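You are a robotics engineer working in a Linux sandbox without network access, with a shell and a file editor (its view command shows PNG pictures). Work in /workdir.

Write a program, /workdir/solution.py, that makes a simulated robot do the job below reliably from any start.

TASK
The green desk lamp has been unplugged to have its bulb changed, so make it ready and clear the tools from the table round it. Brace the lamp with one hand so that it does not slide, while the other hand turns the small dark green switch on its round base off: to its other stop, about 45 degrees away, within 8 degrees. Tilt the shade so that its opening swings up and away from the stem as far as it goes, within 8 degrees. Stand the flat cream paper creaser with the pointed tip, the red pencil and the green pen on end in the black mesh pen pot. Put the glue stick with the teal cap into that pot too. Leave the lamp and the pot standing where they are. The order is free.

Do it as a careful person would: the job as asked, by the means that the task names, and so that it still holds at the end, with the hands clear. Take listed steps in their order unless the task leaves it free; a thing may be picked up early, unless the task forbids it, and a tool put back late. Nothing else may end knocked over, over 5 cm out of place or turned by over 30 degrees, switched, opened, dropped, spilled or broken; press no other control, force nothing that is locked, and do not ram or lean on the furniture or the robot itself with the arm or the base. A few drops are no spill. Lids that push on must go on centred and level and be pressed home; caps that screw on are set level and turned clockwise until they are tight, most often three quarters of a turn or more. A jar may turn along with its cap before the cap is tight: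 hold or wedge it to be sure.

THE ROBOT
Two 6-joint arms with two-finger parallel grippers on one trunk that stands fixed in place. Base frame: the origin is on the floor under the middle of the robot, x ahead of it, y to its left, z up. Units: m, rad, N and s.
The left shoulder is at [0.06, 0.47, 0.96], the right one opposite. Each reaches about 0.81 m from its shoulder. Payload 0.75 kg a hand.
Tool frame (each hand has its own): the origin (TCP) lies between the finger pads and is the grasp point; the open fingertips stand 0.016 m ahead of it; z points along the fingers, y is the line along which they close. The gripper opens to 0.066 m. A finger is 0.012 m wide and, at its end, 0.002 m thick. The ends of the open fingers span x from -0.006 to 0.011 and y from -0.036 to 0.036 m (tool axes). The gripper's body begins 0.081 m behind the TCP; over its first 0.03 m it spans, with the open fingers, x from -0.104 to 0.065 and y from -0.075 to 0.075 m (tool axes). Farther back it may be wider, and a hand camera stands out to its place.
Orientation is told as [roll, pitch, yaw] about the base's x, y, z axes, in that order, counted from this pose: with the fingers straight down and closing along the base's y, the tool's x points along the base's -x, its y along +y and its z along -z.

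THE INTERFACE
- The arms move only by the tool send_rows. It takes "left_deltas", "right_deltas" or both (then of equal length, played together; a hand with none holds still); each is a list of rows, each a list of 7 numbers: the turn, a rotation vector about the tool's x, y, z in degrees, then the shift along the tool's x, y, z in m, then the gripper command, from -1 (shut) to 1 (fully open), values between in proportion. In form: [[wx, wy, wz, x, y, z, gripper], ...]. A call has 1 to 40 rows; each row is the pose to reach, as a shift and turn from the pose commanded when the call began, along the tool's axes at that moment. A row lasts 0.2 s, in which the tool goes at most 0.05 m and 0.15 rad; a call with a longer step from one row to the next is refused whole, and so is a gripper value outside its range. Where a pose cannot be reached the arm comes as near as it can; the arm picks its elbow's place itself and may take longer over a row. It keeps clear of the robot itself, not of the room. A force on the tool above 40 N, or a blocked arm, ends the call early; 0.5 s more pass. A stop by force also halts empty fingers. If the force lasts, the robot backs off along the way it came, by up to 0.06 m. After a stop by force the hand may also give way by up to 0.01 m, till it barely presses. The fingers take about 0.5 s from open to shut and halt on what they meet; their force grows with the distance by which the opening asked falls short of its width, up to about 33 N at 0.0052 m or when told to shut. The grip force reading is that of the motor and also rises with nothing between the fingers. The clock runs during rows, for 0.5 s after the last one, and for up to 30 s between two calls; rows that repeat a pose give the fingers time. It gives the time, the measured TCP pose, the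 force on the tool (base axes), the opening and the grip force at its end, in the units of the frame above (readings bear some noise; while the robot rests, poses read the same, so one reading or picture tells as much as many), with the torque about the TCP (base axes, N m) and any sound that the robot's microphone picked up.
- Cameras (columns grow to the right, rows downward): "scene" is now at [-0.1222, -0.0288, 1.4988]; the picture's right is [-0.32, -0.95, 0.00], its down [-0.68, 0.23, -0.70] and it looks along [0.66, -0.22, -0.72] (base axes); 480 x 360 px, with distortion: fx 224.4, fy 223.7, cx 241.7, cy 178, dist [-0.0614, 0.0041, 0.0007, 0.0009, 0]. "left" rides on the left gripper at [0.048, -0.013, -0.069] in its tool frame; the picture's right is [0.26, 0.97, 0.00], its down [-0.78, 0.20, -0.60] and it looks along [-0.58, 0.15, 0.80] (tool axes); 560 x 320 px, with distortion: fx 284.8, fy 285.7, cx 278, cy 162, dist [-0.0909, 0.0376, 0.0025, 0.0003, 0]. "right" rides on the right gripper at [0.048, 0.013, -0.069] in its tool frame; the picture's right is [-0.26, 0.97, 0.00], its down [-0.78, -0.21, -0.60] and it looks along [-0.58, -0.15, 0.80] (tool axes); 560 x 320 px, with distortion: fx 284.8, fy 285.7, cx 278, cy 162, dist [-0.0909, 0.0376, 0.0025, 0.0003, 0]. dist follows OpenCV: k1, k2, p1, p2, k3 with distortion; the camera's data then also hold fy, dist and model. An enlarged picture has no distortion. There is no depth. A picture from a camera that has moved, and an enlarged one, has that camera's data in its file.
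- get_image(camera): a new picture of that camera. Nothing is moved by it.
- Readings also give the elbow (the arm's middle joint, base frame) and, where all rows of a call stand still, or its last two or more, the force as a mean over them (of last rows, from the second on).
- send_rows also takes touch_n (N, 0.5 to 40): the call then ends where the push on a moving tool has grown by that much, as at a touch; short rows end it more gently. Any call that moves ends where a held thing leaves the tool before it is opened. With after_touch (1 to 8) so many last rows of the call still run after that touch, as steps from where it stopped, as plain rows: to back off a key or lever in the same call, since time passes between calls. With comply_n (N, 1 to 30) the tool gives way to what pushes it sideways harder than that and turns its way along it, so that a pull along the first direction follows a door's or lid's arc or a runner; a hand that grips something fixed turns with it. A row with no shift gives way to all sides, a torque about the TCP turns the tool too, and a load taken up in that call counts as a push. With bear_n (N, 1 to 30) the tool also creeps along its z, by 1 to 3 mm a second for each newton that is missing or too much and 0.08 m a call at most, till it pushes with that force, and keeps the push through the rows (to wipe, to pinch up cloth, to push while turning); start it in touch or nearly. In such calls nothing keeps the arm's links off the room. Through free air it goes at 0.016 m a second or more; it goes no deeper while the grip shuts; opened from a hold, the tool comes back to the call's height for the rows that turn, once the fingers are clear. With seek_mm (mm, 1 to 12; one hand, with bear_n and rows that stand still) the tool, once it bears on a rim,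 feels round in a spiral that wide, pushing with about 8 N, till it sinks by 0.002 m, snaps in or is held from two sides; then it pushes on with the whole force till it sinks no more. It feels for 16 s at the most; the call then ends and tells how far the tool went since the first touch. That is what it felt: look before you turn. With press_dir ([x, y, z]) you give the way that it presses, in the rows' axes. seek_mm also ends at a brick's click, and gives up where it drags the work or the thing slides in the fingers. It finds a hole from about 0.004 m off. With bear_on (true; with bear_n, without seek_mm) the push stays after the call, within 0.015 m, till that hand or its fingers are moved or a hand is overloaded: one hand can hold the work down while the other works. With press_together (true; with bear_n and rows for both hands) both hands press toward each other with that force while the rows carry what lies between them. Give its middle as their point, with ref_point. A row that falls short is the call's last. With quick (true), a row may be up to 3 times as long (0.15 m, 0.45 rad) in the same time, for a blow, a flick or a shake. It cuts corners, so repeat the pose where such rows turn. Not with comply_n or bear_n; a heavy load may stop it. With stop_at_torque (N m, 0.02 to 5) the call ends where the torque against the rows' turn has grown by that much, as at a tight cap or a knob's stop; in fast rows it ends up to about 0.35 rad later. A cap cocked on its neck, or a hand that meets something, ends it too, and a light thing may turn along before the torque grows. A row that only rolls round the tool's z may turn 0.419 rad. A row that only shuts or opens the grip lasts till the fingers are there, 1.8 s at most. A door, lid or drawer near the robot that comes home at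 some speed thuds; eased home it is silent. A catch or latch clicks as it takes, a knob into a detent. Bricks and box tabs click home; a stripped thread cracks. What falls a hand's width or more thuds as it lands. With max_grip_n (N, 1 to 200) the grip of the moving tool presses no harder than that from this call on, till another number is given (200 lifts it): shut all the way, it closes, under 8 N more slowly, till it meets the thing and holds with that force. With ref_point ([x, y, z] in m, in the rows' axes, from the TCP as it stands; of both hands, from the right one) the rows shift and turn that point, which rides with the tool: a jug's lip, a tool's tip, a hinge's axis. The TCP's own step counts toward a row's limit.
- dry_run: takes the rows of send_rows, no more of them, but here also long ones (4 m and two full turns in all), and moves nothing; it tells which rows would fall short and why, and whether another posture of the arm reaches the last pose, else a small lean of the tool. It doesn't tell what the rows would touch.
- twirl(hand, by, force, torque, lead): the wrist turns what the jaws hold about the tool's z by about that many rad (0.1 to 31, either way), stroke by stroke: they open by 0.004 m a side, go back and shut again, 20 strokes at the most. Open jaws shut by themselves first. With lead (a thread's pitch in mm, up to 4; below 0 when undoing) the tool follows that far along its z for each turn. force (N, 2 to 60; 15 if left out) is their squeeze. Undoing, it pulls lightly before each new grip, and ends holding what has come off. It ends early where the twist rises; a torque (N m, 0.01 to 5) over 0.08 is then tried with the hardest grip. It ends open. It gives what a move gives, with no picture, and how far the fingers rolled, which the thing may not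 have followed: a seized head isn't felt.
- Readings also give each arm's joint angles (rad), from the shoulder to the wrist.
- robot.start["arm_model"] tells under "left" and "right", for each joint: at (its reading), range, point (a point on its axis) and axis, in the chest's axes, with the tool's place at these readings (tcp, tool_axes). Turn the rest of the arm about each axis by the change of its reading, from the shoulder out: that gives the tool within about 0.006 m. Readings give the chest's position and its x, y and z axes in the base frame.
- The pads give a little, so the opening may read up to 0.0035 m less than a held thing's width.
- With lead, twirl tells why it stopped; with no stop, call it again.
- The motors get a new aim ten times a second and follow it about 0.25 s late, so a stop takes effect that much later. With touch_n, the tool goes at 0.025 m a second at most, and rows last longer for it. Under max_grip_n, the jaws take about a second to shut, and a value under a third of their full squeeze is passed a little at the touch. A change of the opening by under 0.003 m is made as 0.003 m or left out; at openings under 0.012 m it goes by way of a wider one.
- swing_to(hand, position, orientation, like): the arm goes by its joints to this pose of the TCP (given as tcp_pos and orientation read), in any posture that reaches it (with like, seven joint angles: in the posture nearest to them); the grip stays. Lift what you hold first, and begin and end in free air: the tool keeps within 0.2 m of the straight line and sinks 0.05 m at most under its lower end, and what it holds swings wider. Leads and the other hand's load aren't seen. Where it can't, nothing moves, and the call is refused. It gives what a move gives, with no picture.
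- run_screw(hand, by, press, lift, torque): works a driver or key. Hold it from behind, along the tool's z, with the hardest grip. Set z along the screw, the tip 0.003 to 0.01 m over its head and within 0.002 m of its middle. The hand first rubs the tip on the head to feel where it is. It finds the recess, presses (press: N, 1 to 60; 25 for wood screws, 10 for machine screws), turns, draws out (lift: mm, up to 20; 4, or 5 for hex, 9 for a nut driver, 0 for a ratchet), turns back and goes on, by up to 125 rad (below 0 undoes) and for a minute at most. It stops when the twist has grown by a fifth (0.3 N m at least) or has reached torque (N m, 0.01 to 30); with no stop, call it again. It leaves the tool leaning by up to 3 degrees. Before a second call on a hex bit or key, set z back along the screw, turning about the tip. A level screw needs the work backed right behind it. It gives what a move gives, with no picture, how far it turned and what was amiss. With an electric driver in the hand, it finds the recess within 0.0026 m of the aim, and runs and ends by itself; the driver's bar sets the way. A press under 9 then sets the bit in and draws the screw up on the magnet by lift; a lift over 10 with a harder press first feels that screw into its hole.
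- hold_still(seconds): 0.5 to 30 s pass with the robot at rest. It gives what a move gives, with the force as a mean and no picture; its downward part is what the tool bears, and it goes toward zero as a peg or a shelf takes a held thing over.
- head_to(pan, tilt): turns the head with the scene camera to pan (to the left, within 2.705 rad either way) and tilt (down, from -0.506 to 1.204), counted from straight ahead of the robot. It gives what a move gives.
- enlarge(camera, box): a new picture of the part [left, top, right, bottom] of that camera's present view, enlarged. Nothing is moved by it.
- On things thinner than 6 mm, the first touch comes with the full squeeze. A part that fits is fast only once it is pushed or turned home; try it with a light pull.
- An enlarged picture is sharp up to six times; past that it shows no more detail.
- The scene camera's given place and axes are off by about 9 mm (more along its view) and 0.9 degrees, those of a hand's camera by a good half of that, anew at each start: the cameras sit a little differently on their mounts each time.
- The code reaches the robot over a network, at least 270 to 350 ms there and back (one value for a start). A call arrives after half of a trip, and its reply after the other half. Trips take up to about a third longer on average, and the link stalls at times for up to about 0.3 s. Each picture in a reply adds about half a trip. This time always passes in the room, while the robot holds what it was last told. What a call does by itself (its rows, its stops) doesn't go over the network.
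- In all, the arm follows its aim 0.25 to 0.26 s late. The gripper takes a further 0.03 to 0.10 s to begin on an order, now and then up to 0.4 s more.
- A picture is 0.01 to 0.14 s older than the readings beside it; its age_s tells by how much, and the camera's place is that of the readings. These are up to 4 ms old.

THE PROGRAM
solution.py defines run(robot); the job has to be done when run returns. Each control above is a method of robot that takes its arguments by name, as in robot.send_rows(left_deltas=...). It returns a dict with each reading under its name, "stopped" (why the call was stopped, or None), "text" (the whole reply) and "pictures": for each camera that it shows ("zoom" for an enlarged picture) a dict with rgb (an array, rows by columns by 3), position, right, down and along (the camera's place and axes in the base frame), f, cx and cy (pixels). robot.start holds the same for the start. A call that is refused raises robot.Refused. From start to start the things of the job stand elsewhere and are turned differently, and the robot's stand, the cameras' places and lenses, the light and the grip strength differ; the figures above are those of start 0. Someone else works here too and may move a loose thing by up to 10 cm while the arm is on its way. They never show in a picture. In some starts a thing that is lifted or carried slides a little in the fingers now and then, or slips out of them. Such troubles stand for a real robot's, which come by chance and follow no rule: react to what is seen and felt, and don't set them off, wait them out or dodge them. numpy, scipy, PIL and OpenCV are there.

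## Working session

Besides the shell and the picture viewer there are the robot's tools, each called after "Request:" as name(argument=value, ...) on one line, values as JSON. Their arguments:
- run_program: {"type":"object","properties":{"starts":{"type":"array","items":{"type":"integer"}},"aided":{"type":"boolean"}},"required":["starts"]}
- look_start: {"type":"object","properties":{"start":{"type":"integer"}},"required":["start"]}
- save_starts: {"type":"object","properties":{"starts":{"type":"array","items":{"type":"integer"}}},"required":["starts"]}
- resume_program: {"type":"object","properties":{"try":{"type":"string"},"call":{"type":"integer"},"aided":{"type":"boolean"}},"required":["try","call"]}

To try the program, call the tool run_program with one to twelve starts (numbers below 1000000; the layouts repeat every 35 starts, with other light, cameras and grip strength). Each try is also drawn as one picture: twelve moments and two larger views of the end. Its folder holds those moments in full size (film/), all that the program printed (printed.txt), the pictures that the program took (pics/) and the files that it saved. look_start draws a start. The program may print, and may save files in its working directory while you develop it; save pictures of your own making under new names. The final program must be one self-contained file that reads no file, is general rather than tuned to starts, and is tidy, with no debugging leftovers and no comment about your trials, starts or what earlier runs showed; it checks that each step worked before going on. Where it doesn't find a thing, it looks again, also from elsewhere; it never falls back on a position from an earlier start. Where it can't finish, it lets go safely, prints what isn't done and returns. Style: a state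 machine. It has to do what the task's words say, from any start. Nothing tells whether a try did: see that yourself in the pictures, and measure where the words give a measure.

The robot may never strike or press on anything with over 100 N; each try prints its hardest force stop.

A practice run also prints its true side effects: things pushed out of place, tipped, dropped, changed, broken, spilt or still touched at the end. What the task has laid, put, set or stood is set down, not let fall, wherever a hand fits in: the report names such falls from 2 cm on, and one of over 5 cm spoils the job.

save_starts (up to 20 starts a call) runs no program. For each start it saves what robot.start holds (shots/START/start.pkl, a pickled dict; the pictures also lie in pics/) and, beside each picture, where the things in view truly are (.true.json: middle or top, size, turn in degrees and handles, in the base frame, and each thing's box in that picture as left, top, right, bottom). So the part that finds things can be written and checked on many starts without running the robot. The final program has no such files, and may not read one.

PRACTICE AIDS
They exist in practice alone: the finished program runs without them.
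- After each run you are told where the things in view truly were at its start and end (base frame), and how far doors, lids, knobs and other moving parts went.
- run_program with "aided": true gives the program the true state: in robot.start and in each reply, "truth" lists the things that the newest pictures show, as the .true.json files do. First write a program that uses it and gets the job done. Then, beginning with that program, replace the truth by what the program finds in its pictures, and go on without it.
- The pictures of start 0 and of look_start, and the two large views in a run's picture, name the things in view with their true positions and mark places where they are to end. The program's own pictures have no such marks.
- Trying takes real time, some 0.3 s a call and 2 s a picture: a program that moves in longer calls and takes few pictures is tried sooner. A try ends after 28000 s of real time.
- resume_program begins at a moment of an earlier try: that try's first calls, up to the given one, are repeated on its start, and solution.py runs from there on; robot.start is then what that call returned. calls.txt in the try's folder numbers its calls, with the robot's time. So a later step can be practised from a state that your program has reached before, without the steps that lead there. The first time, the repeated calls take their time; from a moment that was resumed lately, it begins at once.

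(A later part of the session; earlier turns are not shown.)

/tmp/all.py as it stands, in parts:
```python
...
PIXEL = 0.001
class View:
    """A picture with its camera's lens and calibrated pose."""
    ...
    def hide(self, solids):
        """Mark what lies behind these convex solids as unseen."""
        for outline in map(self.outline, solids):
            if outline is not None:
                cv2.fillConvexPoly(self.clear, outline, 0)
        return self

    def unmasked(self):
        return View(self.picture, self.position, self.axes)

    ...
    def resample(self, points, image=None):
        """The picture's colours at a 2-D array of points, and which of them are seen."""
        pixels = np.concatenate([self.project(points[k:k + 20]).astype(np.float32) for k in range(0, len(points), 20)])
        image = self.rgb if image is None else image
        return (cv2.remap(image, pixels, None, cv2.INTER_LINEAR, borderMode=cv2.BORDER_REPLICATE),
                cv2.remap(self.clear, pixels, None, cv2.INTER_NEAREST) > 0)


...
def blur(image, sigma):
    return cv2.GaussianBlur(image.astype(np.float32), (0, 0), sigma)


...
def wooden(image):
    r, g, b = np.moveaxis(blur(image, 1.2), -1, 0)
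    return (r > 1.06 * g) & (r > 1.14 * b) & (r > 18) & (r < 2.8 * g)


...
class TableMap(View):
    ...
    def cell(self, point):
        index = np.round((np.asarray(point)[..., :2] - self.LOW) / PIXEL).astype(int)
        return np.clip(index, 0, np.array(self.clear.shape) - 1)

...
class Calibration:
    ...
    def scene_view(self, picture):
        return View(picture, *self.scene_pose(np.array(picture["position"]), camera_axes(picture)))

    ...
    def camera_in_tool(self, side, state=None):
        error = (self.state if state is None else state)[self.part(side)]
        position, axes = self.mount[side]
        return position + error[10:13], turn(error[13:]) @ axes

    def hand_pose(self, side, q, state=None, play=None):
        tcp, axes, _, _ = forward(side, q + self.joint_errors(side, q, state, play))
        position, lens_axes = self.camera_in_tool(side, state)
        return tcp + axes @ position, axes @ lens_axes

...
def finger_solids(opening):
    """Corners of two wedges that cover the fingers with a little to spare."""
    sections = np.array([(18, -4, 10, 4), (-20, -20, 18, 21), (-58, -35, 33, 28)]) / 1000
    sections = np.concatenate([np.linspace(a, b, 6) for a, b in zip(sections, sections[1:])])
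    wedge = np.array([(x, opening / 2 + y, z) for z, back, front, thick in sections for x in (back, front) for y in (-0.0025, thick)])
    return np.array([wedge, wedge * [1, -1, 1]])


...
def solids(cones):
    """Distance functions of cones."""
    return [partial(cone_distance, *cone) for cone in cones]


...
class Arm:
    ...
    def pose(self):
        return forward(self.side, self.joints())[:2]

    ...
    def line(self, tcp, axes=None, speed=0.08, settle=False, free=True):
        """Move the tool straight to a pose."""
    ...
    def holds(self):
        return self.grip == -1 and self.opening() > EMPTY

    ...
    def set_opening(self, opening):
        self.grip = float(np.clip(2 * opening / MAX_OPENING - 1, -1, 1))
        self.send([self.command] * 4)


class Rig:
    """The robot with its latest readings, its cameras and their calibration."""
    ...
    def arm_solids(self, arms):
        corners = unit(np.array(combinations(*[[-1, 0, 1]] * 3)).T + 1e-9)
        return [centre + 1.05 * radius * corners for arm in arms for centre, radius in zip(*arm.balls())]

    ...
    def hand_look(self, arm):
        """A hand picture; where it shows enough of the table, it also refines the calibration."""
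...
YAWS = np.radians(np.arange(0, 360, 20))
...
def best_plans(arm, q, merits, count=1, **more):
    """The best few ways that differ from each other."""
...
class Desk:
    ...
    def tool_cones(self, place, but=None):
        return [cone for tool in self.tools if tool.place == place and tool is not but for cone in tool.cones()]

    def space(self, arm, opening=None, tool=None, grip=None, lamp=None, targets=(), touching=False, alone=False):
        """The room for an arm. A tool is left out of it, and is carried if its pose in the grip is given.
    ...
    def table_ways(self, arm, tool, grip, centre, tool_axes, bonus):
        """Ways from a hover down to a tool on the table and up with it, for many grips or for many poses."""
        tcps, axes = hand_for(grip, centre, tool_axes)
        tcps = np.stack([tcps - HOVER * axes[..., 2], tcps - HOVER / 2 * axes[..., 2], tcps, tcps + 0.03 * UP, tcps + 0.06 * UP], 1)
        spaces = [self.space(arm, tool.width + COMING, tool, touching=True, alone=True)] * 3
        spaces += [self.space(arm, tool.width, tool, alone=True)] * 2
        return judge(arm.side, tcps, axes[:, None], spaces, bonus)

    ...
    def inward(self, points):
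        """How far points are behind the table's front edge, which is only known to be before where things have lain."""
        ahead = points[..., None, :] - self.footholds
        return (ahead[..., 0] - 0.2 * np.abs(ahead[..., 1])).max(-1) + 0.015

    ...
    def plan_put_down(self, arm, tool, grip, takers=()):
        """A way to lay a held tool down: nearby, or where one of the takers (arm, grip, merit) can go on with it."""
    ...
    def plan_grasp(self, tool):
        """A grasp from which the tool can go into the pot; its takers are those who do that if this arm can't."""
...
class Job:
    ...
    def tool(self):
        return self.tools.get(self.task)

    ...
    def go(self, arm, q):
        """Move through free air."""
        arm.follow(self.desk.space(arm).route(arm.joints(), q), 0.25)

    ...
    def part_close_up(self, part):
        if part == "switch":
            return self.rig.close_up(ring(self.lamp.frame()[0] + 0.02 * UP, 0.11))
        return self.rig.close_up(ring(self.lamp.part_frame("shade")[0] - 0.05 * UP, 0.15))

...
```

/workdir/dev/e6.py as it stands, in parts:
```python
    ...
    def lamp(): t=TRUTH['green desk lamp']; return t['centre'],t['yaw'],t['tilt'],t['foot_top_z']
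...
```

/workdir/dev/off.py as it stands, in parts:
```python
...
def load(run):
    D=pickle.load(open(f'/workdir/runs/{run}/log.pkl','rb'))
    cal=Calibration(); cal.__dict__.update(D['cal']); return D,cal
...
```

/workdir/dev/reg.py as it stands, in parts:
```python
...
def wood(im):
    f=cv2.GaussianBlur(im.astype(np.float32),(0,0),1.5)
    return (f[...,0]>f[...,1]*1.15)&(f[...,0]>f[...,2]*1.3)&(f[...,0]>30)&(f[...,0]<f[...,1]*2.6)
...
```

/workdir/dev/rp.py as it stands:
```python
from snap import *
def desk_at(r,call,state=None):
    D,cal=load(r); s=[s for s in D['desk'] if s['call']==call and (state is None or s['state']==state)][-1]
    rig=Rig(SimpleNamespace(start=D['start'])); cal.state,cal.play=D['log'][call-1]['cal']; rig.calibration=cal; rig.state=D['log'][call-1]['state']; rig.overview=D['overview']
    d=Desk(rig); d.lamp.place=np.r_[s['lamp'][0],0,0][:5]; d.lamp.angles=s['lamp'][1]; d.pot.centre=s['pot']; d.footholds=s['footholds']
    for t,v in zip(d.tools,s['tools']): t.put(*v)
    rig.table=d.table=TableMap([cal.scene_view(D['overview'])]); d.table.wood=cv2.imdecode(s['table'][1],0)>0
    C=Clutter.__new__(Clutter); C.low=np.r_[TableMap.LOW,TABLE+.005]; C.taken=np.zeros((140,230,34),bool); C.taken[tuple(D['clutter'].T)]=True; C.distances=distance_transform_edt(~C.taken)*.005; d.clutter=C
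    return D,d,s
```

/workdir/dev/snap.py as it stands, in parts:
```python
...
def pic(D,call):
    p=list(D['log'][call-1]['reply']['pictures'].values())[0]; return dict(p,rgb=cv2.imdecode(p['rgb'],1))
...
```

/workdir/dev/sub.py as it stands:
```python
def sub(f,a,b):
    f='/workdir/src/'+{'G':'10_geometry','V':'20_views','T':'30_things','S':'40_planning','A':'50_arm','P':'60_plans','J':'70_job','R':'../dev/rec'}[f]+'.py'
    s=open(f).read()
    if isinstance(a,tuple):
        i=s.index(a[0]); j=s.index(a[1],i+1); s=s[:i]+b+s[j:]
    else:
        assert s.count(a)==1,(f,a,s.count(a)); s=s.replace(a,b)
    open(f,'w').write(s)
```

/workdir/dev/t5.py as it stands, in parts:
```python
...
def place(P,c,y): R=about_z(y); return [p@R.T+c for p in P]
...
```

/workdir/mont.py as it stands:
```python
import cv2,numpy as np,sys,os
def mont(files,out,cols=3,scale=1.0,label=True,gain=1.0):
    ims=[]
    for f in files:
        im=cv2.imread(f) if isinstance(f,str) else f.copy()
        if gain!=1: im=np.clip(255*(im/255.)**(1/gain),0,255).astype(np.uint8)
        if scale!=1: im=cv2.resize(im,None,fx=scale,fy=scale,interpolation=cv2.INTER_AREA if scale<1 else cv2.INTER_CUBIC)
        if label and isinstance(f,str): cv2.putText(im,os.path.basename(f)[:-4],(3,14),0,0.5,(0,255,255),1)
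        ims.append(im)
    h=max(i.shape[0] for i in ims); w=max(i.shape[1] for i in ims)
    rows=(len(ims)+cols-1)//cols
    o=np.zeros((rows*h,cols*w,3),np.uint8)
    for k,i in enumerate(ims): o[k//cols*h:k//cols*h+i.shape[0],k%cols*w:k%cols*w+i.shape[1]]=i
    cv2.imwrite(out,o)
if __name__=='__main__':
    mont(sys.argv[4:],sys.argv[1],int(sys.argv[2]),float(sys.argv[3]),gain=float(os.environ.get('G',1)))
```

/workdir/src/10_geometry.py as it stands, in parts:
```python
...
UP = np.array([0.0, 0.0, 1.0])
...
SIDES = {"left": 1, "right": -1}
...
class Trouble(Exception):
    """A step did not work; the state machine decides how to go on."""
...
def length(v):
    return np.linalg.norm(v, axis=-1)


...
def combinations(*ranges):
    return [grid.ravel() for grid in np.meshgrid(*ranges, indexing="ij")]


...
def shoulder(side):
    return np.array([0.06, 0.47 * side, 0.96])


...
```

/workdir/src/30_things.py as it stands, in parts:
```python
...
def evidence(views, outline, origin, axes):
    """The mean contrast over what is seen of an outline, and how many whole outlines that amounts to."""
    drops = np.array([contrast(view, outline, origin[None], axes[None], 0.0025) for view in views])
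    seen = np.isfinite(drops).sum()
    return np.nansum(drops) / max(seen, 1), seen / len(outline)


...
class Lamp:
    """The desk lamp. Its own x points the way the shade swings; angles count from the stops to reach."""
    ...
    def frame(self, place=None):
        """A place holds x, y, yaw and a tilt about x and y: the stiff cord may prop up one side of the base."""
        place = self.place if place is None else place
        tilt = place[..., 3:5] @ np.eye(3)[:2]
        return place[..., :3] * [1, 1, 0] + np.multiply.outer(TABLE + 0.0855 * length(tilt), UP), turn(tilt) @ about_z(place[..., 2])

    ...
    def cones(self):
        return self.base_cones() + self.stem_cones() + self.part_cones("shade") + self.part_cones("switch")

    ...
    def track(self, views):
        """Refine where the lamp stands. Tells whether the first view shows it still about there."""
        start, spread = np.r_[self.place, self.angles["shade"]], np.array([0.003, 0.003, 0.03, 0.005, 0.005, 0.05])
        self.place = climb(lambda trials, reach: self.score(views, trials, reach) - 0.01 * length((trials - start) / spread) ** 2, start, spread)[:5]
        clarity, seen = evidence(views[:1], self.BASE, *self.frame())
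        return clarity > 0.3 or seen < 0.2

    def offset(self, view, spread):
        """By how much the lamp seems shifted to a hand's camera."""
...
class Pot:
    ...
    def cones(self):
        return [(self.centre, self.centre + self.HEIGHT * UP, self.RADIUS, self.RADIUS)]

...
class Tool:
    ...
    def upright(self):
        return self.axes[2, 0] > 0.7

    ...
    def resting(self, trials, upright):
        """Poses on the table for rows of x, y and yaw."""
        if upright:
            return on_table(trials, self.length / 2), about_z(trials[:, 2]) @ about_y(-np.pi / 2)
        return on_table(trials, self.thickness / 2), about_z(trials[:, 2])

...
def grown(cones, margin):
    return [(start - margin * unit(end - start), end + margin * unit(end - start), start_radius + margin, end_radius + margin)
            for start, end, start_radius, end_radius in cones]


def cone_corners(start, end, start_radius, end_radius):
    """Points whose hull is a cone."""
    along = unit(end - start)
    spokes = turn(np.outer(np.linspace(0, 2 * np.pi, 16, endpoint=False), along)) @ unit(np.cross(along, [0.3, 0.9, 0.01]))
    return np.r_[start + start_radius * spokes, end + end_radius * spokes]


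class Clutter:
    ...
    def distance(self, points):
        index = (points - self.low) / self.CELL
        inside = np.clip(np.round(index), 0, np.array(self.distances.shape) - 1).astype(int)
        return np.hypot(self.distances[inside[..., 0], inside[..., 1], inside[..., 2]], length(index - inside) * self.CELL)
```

View /workdir/v/a.png

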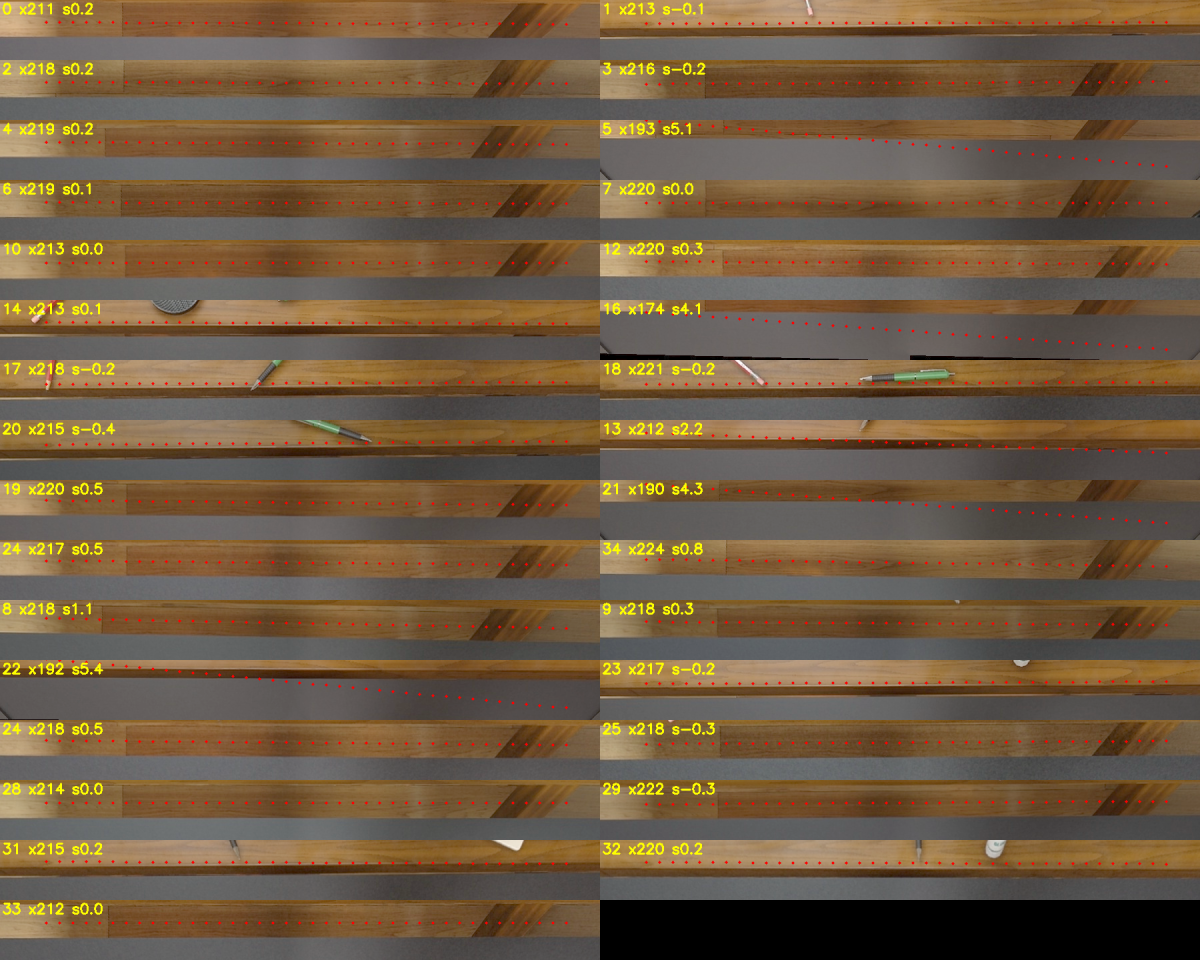

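```bash
cd /workdir/dev; cat > f1.py <<'EOF'
from off import *
R=[]
for r in sorted(glob.glob('/workdir/runs/01[4567]_*')):
    r=os.path.basename(r) if 0 else r.split('/')[-1]
    try: D,cal=load(r)
    except Exception: continue
    for s in D['desk']:
        if s['state']!='take': continue
        h=s['grasp'][0]; 
        for k in range(s['call'],min(s['call']+8,len(D['log']))):
            e=D['log'][k]
            if e['control']=='send_rows' and e['kw'].get(h+'_deltas',[[0]*7])[0][6]==-1:
                p=D['log'][k-1]; pp=D['log'][k-2]
                R.append((r,k+1,s['task'],p['state'][h+'_ft_force'][2],e['state'][h+'_ft_force'][2],length(np.array(e['state'][h+'_ft_force'])),length((np.array(p['state'][h+'_tcp_pos'])-shoulder(SIDES[h]))[:2]),e['state'][h+'_opening'],(e['state'][h+'_tcp_pos'][2]-p['state'][h+'_tcp_pos'][2])*1000,bool(e['reply']['stopped']))); break
T=[x for x in R if x[2]!='glue stick']
print(len(T),np.percentile([x[3] for x in T],[0,10,25,50,75,90,100]),np.percentile([x[4] for x in T],[0,10,25,50,75,90,100]))
for x in sorted(T,key=lambda x:-x[3])[:14]: print(x[0],x[1],x[2],np.array(x[3:9]),x[9])
EOF
python3 f1.py; grep -c 'fingers missed' ../runs/01[4567]*/notes.txt | grep -v ':0'
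```

```text
117 [-0.9  1.3  2.5  4.5  7.4 11.1 20.6] [-0.7   1.3   1.9   3.3   4.7   6.58 16.1 ]
017_start15 228 pencil [20.6   -0.7    3.674  0.243  0.012  0.4  ] True
014_start14 225 pencil [19.4   14.1   15.468  0.235  0.006  0.   ] False
014_start12 223 pencil [16.9    8.     8.09   0.344  0.006 -0.1  ] False
015_start21 237 pencil [15.5    4.4    8.559  0.42   0.006  0.   ] False
016_start25 241 pencil [15.4   16.1   16.707  0.291  0.006  0.   ] False
016_start24 174 paper creaser [15.     5.     5.518  0.379  0.021  0.3  ] False
016_start28 253 pencil [14.     6.2    6.318  0.31   0.006 -0.1  ] False
017_start11 236 pencil [13.4    5.2    8.278  0.327  0.006  0.1  ] False
017_start26 235 pencil [12.8    7.7   11.48   0.427  0.006  0.   ] False
016_start22 139 pen [12.1    7.6    9.391  0.322  0.011  0.1  ] False
016_start29 287 pencil [12.     8.     8.588  0.305  0.006  0.1  ] False
015_start13 227 pencil [11.1    4.6    8.31   0.375  0.006  0.   ] False
017_start15 245 pencil [11.1    6.7    7.485  0.245  0.006  0.2  ] False
014_start16 258 pencil [10.9   10.    13.537  0.291  0.006  0.1  ] False
../runs/015_start19/notes.txt:1
../runs/016_start23/notes.txt:1
```

```bash
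cd /workdir/dev; cat > l2.py <<'EOF'
from rp import *
R=[]
for r in sorted(glob.glob('/workdir/runs/01[67]_*')):
    r=r.split('/')[-1]; D,cal=load(r)
    rig=Rig(SimpleNamespace(start=D['start'])); rig.calibration=cal
    for s in D['desk']:
        if s['state'] not in ('push','brace'): continue
        for k in range(s['call'],s['call']+7):
            if D['log'][k]['control']=='enlarge': break
        else: continue
        cal.state,cal.play=D['log'][k]['cal']; rig.state=D['log'][k]['state']
        z=cal.scene_view(pic(D,k+1)).hide(rig.arm_solids(rig.arms.values()))
        L=Lamp(); L.place=s['lamp'][0].copy(); L.angles=s['lamp'][1]; p0=L.place.copy()
        L.track([z]); e=evidence([z],L.BASE,*L.frame()); 
        L.place=p0+[.03,.03,0,0,0]; L.track([z]); f=evidence([z],L.BASE,*L.frame()); fm=length((L.place-p0-[.03,.03,0,0,0])[:2])
        R.append((r,k+1,s['state'],s['task'],*e,*f,fm))
for x in sorted(R,key=lambda x:x[4])[:8]: print(x[:4],np.array(x[4:]))
print(np.percentile([x[6] for x in R if x[8]<.012],[50,90,100]),len(R))
EOF
python3 l2.py
```

```text
('017_start15', 113, 'brace', 'switch') [0.36  0.525 0.153 0.45  0.001]
('016_start22', 73, 'brace', 'switch') [0.409 0.487 0.203 0.35  0.003]
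('016_start33', 118, 'push', 'shade') [0.42  0.425 0.161 0.388 0.004]
('017_start15', 93, 'brace', 'switch') [0.426 0.525 0.157 0.412 0.001]
('017_start15', 100, 'push', 'switch') [0.43  0.55  0.085 0.263 0.001]
('016_start33', 76, 'brace', 'switch') [0.438 0.512 0.091 0.4   0.003]
('017_start15', 153, 'push', 'shade') [0.439 0.825 0.099 0.65  0.003]
('017_start15', 120, 'push', 'switch') [0.443 0.537 0.174 0.287 0.004]
[0.076 0.156 0.203] 64
```

```bash
cd /workdir/dev; cat > ed.py <<'EOF'
from sub import sub
sub('J',('''        hand = self.rig.hand_look(arm)
        if not self.lamp.track([self.part_close_up("switch")]''','''        return self.lamp.offset('''),'''        hand, scene = self.rig.hand_look(arm), self.part_close_up("switch")
        if not self.lamp.track([scene]) or length((self.lamp.place - before)[:2]) > 0.012:
            raise Trouble("the lamp has been moved")
        if low:
            self.lamp.track([scene, hand])
''')
sub('J','''        arm.set_opening(0.0)
        if not tool.thickness - 0.005''','''        if arm.force()[2] > 10:
            arm.line(arm.pose()[0], free=False)
        arm.set_opening(0.0)
        if not tool.thickness - 0.005''')
sub('A','''    def balls(self):
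        centres''','''    def force(self):
        return self.rig.state[self.name + "_ft_force"]

    def balls(self):
        centres''')
sub('J','''        self.desk.footholds = np.array(''','''        for image, seen in (view.resample(self.desk.table.points) for view in views):
            self.desk.bare = self.desk.bare | (seen & wooden(image))
        self.desk.footholds = np.array(''')
sub('P','''        self.footholds = np.zeros((0, 3))
''','''        # Points that are known to be on the table, and the cells of its map where a hand's camera has seen bare wood.
        self.footholds, self.bare = np.zeros((0, 3)), False
''')
sub('P','0.2 * np.abs(ahead[..., 1])','0.06 * np.abs(ahead[..., 1])')
sub('P',('''        """Poses for a tool on bare wood''','''    def plan_put_down'''),'''        """Poses for a tool on bare wood, with a bonus for being far from the edge and from other things, and in plain view."""
        trials = np.array(combinations(np.arange(0.24, 0.66, 0.025), np.arange(-0.4, 0.42, 0.025), YAWS)).T
        centres, axes = tool.resting(trials, tool.upright())
        points = centres[:, None] + np.linspace(-0.5, 0.5, 7)[:, None] * tool.length * axes[:, None, :, 0]
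        cells = tuple(np.moveaxis(self.table.cell(points), -1, 0))
        own = self.table.unmasked().hide([cone_corners(*cone) for cone in grown(tool.cones(), 0.008)])
        in_view = self.table.wood | (own.clear == 0)
        bare = cv2.morphologyEx((in_view | self.bare).astype(np.uint8), cv2.MORPH_CLOSE, np.ones((7, 7), np.uint8))
        room = [PIXEL * cv2.distanceTransform(bare, cv2.DIST_L2, 3)[cells], self.inward(points)]
        room += [distance(points) for distance in solids(self.lamp.cones() + self.pot.cones() + self.tool_cones("table", tool))]
        room = np.min(room, (0, 2)) - tool.width / 2
        bonus = 25 * (np.minimum(room, 0.05) - 0.05) - 2 * (1 - in_view[cells].mean(1))
        return centres[room > 0.012], axes[room > 0.012], bonus[room > 0.012]

''')
sub('P','''    def table_ways(self, arm, tool, grip, centre, tool_axes, bonus):''','''    def table_ways(self, arm, tool, grip, centre, tool_axes, bonus, slack=COMING):''')
sub('P','''self.space(arm, tool.width + COMING, tool, touching=True, alone=True)''','''self.space(arm, tool.width + slack, tool, touching=True, alone=True)''')
sub('P','''            q, merits = self.table_ways(arm, tool, (grip_centres, grip_axes), tool.centre, tool.axes, bonus)
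            direct += best_plans(arm, q, merits + worth, grip=grips, takers=[()] * len(grips))
            grasps += best_plans(arm, q, merits, 3, grip=grips)
''','''            for slack, cost in ((COMING, 0), (SQUEEZING_IN, 2.5)):
                q, merits = self.table_ways(arm, tool, (grip_centres, grip_axes), tool.centre, tool.axes, bonus - cost, slack)
                more = {"grip": grips, "opening": [tool.width + slack] * len(grips), "takers": [()] * len(grips)}
                direct += best_plans(arm, q, merits + worth, **more)
                grasps += best_plans(arm, q, merits, 3, **more)
''')
sub('P','''            for grasp in grasps:
''','''            for grasp in sorted(grasps, key=lambda plan: -plan.merit)[:6]:
''')
sub('P','''# How far back the hand waits, and by how much the fingers are wider than a thing when they come and when they go.
HOVER, COMING, GOING = 0.055, 0.021, 0.014
''','''# How far back the hand waits.
HOVER = 0.055
# By how much the fingers are wider than a thing when they come, when they come where room is short, and when they go.
COMING, SQUEEZING_IN, GOING = 0.021, 0.008, 0.014
''')
sub('J','arm.set_opening(tool.width + COMING)','arm.set_opening(self.grasp.opening)')
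sub('P','tcps = centre + tool.holds.max() * UP - hand_axes','tcps = centre + (tool.length - tool.width) / 2 * UP - hand_axes')
sub('T','(97, 25, 25), (-35, 36)','(97, 25, 25), (-41, -35, 35, 41)')
EOF
python3 ed.py; cat > q2.py <<'EOF'
from rp import *
for a in sys.argv[1:]:
    r,call=a.split(':'); D,d,s=desk_at(r,int(call),'reach'); tool=[t for t in d.tools if t.name==s['task']][0]
    for k,e in enumerate(D['log'][:D['desk'][1]['call']]):
        if e['control']=='get_image' and e['kw']['camera'] in SIDES:
            h=e['kw']['camera']; cal=d.rig.calibration; p=pic(D,k+1)
            v=View(p,*cal.hand_pose(SIDES[h],rq(e,h),play=np.zeros(6)),View(p,*cal.camera_in_tool(SIDES[h])).hide(finger_solids(.066)).clear)
            im,seen=v.resample(d.table.points); d.bare=d.bare|(seen&wooden(im))
    t0=time.time()
    try:
        p=d.plan_grasp(tool); print(a,tool.name,p.arm.name,'%.2f'%p.merit,p.opening,p.grip[0],bool(p.takers),'%.1fs'%(time.time()-t0))
        if p.takers: print('   put',[(x.centre,x.merit) for x in d.plan_put_down(p.arm,tool,p.grip,p.takers)])
    except Trouble as e: print(a,e)
cv2.imwrite('/workdir/v/a.png',(d.bare*120+d.table.wood*120).astype(np.uint8)[::-1,::-1])
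EOF
rm -f ../v/a.png; python3 q2.py 017_start31:75 017_start31:302 017_start11:63 017_start11:259 017_start15:269 017_start15:206
```

```text
017_start31:75 glue stick right 0.09 0.046 [-0.036 -0.     0.021] True 8.9s
   put [(array([ 0.315, -0.125,  0.762]), np.float64(6.001877780388724))]
017_start31:302 glue stick right -1.37 0.046 [0.043 0.    0.021] True 15.7s
   put [(array([ 0.29 , -0.175,  0.762]), np.float64(4.558578730467001))]
017_start11:63 glue stick left -5.38 0.033 [-0.032 -0.    -0.01 ] True 3.6s
   put [(array([0.365, 0.175, 0.762]), np.float64(7.429804200544616))]
017_start11:259 glue stick left -0.61 0.046 [-0.032 -0.    -0.01 ] True 9.4s
   put [(array([0.34 , 0.2  , 0.762]), np.float64(5.593388172599376))]
017_start15:269 paper creaser right 1.32 0.043 [-0.056  0.     0.014] True 5.1s
   put [(array([0.265, 0.05 , 0.752]), np.float64(5.8242782127822785))]
017_start15:206 paper creaser right 1.18 0.043 [-0.056  0.     0.014] True 5.1s
   put [(array([0.265, 0.05 , 0.752]), np.float64(5.68230876258572))]
```

View /workdir/v/a.png

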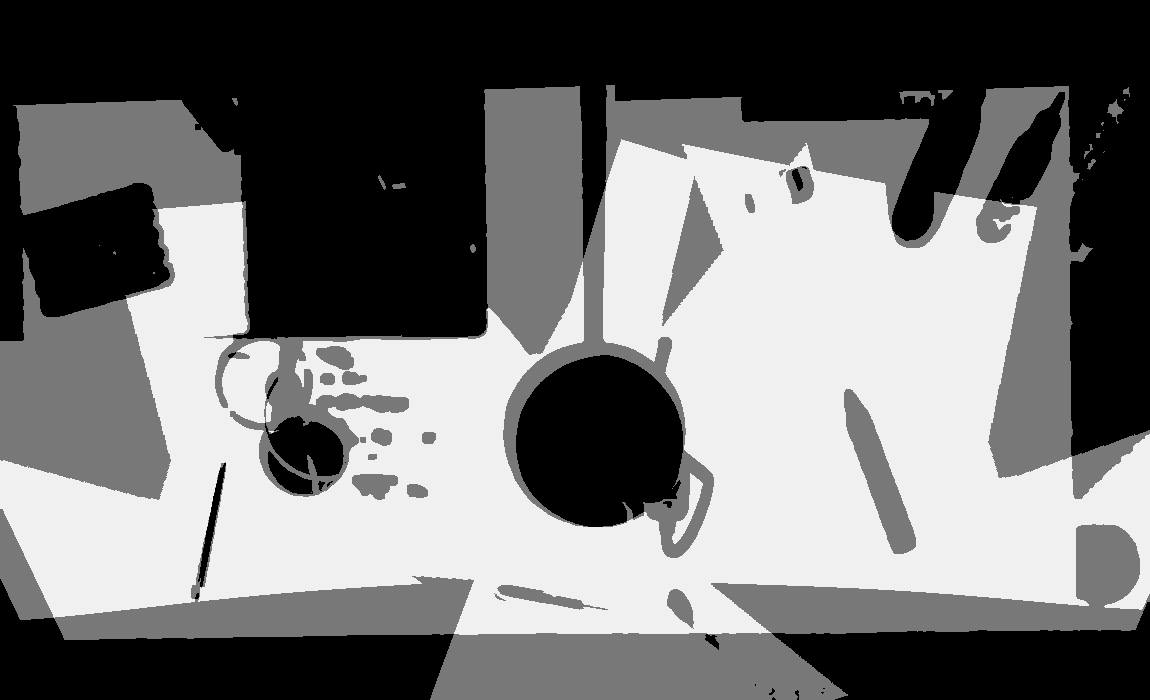

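```bash
cd /workdir/dev; cat > ed.py <<'EOF'
from sub import sub
sub('V','''def wooden(image):
    r, g, b = np.moveaxis(blur(image, 1.2), -1, 0)
    return (r > 1.06 * g) & (r > 1.14 * b) & (r > 18) & (r < 2.8 * g)''','''def wooden(image, warmth=1.14):
    r, g, b = np.moveaxis(blur(image, 1.2), -1, 0)
    return (r > 1.06 * g) & (r > warmth * b) & (r > 18) & (r < 2.8 * g)''')
sub('J','(seen & wooden(image))','(seen & wooden(image, warmth=1.55))')
EOF
python3 ed.py; rm -f ../v/a.png; cat > q3.py <<'EOF'
from rp import *
ims=[]
for r in sys.argv[1:]:
    D,cal=load(r); call=[s for s in D['desk'] if s['state']=='choose'][0]['call']; D,d,s=desk_at(r,call,'choose')
    for k,e in enumerate(D['log'][:call]):
        if e['control']=='get_image' and e['kw']['camera'] in SIDES:
            h=e['kw']['camera']; cal=d.rig.calibration; p=pic(D,k+1)
            v=View(p,*cal.hand_pose(SIDES[h],rq(e,h),play=np.zeros(6)),View(p,*cal.camera_in_tool(SIDES[h])).hide(finger_solids(.066)).clear)
            im,seen=v.resample(d.table.points); d.bare=d.bare|(seen&wooden(im,1.55))
    ims.append(cv2.resize(np.dstack([d.bare*200,d.table.wood*200,d.table.wood*200]).astype(np.uint8)[::-1,::-1][150:650,150:1000],(400,235),interpolation=cv2.INTER_AREA))
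mont(ims,'/workdir/v/a.png',3)
EOF
python3 q3.py 017_start15 017_start31 017_start32 017_start11 017_start26 017_start27 016_start22 016_start23 016_start28
```

```text
(no output)
```

View /workdir/v/a.png

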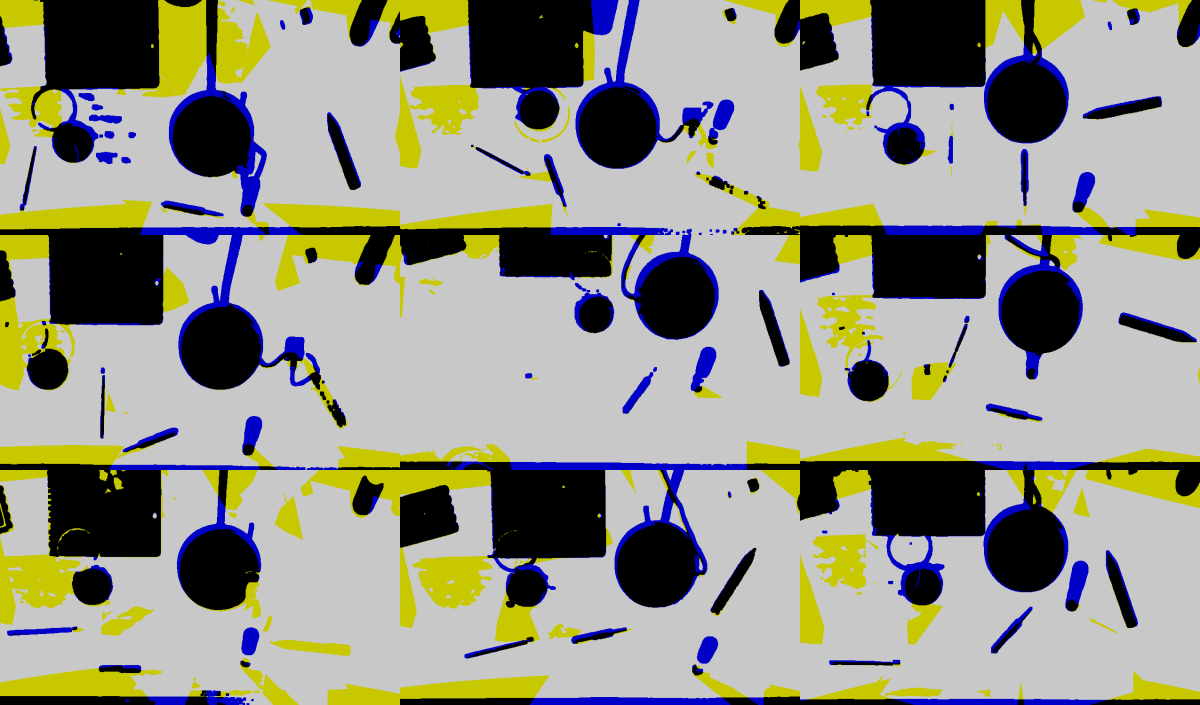

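```bash
cd /workdir; grep -nE '.{126,}' src/*.py | sed 's/^src\/\(..\)[a-z_]*.py/\1/'
```

```text
20:28:        cosine, sine, total = (blur(term.mean(-1), 1.3) for term in (right ** 2 - down ** 2, 2 * right * down, right ** 2 + down ** 2))
20:29:        return np.where(self.clear[..., None] > 0, np.dstack([cosine, sine]) / (total[..., None] + 0.0004), np.float32("nan"))
20:198:                    shift = [row - reach + peak(*fit[row - 1:row + 2, col]), col - reach + peak(*fit[row, col - 1:col + 2]), 0]
20:326:            edge = np.concatenate([np.tanh(2 * (sample(red, pixels + width * outward) - sample(red, pixels - width * outward))).mean(1)
20:327:                                   for pixels in (view.project(points - some[:, None]) for some in np.array_split(shifts, 20))])
30:20:    return np.concatenate([outline_rows(points, colour, radius, way * np.subtract(end, start), radius=radius) for way in (1, -1)])
30:49:    return np.concatenate([sum(np.nansum(contrast(view, outline, origins[k:k + 2000], axes[k:k + 2000], reach), 1) for view in views)
30:84:    peaks = np.array([climb(score, trial, spread) for trial in best_apart(trials, score(trials, 0.004), 3 * np.array(spread), count)])
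30:128:    HINGES = {"shade": (np.array([0, 0, 0.375]), np.array([0, 1.0, 0]), about_y(-0.611) @ about_z(0.497) @ about_y(np.pi - 0.602)),
30:133:                                        + [flanks(t * UP, u * UP, (r, s), LAMP_GREEN, 6) for (t, r), (u, s) in (SHADE[:2], SHADE[3:])]),
30:134:                "switch": np.r_[flanks(2 * UP, 36 * UP, (2.6, 3.5), DARK_GREEN, 10), outline_rows([39 * UP], DARK_GREEN, 6, outward=UP)]}
30:144:        return place[..., :3] * [1, 1, 0] + np.multiply.outer(TABLE + 0.0855 * length(tilt), UP), turn(tilt) @ about_z(place[..., 2])
30:149:        return origin + axes @ pivot, axes @ turn(np.multiply.outer(self.angles[part] if angle is None else angle, axis)) @ at_stop
30:162:                for low, high, r, s in ((0, 0.0135, 0.0855, 0.0855), (0.0135, 0.025, 0.0855, 0.062), (0.025, 0.058, 0.027, 0.012))]
30:175:        return (likeness(views, self.BASE, *self.frame(place), reach) + likeness(views, self.STALK, *self.frame(place), reach)
30:177:                + likeness(views, self.OUTLINES["switch"], *self.part_frame("switch", None, place), reach) - 2 * length(place[:, 3:]))
30:184:        centre = search(lambda xy, reach: likeness(views[:1], self.BASE, on_table(xy), np.eye(3), 2 * reach), centres[:, :2], [0.004] * 2, 1)
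30:197:        self.place = climb(lambda trials, reach: self.score(views, trials, reach) - 0.01 * length((trials - start) / spread) ** 2, start, spread)[:5]
30:203:        parts = [(np.r_[self.BASE, self.STALK], *self.frame())] + [(self.OUTLINES[part], *self.part_frame(part)) for part in self.angles]
30:206:            return (sum(likeness([view], outline, origin + shifts, axes, reach * spread / 0.003) for outline, origin, axes in parts)
30:244:        return np.hypot(length(offset[..., :2]) - self.RADIUS + 0.002, np.maximum(offset[..., 2] - self.HEIGHT + 0.002, 0)) - 0.002
30:249:        return np.concatenate([sum(np.nansum(view.edges_along(on_table(xy[k:k + 2000])[:, None] + ring(z * UP, 0.0385, 36)), 1)
30:259:        if best.seen < 0.5 or best.clarity + self.roundness(views, best.values[None])[0] / best.seen < (0.45 if stayed else 0.62):
30:292:        places = np.array(combinations(*[np.linspace(-reach, reach, int(1.8 + 2 * reach / (0.008 + radius))) for reach in reaches])).T
30:302:        """The likeliest pose on the table, wherever the views show its colour and its background (the table without it) doesn't."""
30:311:                index, yaw = combinations(np.arange(0, len(marks), 1 + len(marks) // 1500), [0.0] if upright else np.arange(0, 2 * np.pi, 0.09))
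30:313:                best = sight(views, self.outline, partial(self.resting, upright=upright), trials, [0.003, 0.003, 0.04], count=6)
30:346:            return np.nansum((contrast(view, self.outline, centres, tool_axes, reach) - least) * weight, 1) / len(self.outline)
30:350:            cost = np.log1p((steps[:, :4] / spreads[:4] * [3, 1, 1, 3]) ** 2).sum(1) + length(steps[:, 4:] / spreads[4:]) ** 2 / 2
30:375:        found = [sight(views, self.outline, partial(poses, way=way), trials, [0.004, 0.004, 0.002, 0.002, 0.4], cost, 3) for way in (1, -1)]
30:384:    return [Tool("glue stick", (97, 25, 25), (-41, -35, 35, 41), TEAL, 29, np.r_[flanks((-46, 0, 0), (6, 0, 0), 12, WHITE, 6),
30:386:                                                              circle(0, 12, TEAL, 10, 12)[:, [2, 0, 1, 5, 3, 4, 8, 6, 7, 9, 10, 11]]
30:388:            Tool("pen", (142, 10.4, 10), (-48, -38, 36, 46), PEN_GREEN, -21, np.r_[band(-62, 20, 5, PEN_GREEN, 10), band(20, 55, 4.8, BLACK, 4)]),
30:390:            Tool("pencil", (172, 7.6, 7.4), (-56, -42, 42, 58), RED, 4, np.r_[band(-63, 71, 3.7, RED, 14), band(-76, -64, 3.7, WHITE, 1)])]
30:394:    return [(start - margin * unit(end - start), end + margin * unit(end - start), start_radius + margin, end_radius + margin)
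30:414:        votes = np.array([self.vote(view, points.reshape(len(points), -1, 3), known_cones, 0.08 if k else 0.3) for k, view in enumerate(views)])
30:427:        bare = View(view.picture, view.position, view.axes, view.clear.copy()).hide([cone_corners(*cone) for cone in grown(known_cones, 0.002)])
40:23:    wedge = np.array([(x, opening / 2 + y, z) for z, back, front, thick in sections for x in (back, front) for y in (-0.0025, thick)])
40:46:    return np.concatenate([hand, lower, upper], 1), np.r_[carried[:, 3], [0.05, 0.043, 0.041, 0.045, 0.055, 0.055, 0.047], [0.065] * 3]
40:182:    ease = np.sqrt(ramp(room, 0, 0.3)) + 2 * np.sqrt(ramp(gap, LEAST_GAP, 0.02)) - 4 * np.sqrt(ramp(gap, DOUBT_GAP, LEAST_GAP))
50:105:            rows = np.c_[np.degrees(turn_vector(origin_axes.T @ axes)), (tcps - origin) @ origin_axes, np.full(len(tcps), self.grip)]
60:87:        q, merits = judge(arm.side, tcps[:, None], ATTITUDES[:, None], [self.space(arm, MAX_OPENING)], 5 * rays @ unit(direction) - strain, 400)
60:108:        swept = [cone for angle in np.linspace(0, self.lamp.angles[part], 3, endpoint=False) for cone in self.lamp.part_cones(part, angle)]
60:141:        rest = self.lamp.base_cones() + self.lamp.stem_cones() + self.lamp.part_cones("shade" if part == "switch" else "switch")
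60:142:        spaces = [self.space(arm, 0.0, lamp=rest, targets=self.lamp.part_cones(part, angle)) for angle in np.r_[angles[[0, 0]], angles]]
60:187:        tcps = np.stack([tcps - HOVER * axes[..., 2], tcps - HOVER / 2 * axes[..., 2], tcps, tcps + 0.03 * UP, tcps + 0.06 * UP], 1)
60:214:        bonus = -2 * self.hidden(arm, hovers, np.concatenate([ring(self.pot.centre + z * UP, 0.03, 4) for z in (0.02, 0.1, 0.15)]))
60:221:        spaces = [self.space(arm, tool.width, tool, grip, touching=True)] * 4 + [self.space(arm, tool.width + GOING, tool)] * 2
60:239:        """How bad it would be to lose a held tool in these postures: it is safest low over the table, well behind its edge."""
60:245:        """Poses for a tool on bare wood, with a bonus for being far from the edge and from other things, and in plain view."""
60:254:        room += [distance(points) for distance in solids(self.lamp.cones() + self.pot.cones() + self.tool_cones("table", tool))]
60:263:            onward = np.max([self.table_ways(taker, tool, its_grip, centres, axes, bonus)[1] + worth for taker, its_grip, worth in takers], 0)
60:284:                q, merits = self.table_ways(arm, tool, (grip_centres, grip_axes), tool.centre, tool.axes, bonus - cost, slack)
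60:288:            best_by_tilt = [np.where(bonus == level, worth, -np.inf).argmax() for level in np.unique(bonus[np.isfinite(worth)])]
70:71:            found = any(find([self.look(arm, (x, y * arm.side, TABLE), 0.36 if self.lamp.found else 0.58, (ahead, -0.4 * arm.side, -1))])
70:148:        if found.clarity > 0.25 and length(tool.balls(found.centre, found.axes) - tool.balls(*self.held_pose())).max() > 0.006:
70:174:                looks.append((self.look(arm, target, 0.3, direction), arm.side, arm.read_joints(), self.rig.calibration.play[arm.side]))
70:178:        views = [View(view.picture, *self.rig.calibration.hand_pose(side, q, play=play), view.clear) for view, side, q, play in looks]
70:184:        background = self.desk.table.unmasked().hide([cone_corners(*cone) for cone in grown(self.desk.tool_cones("table"), 0.008)])
70:340:        plan = best_of(self.desk.plan_put_down(arm, tool, self.grasp.grip, takers), f"there is no room to lay the {tool.name} down")
70:375:        undone = [f"the {task} is not {'in the pot' if task in self.tools else 'at its stop'}" for task in self.attempts if not self.done(task)]
```

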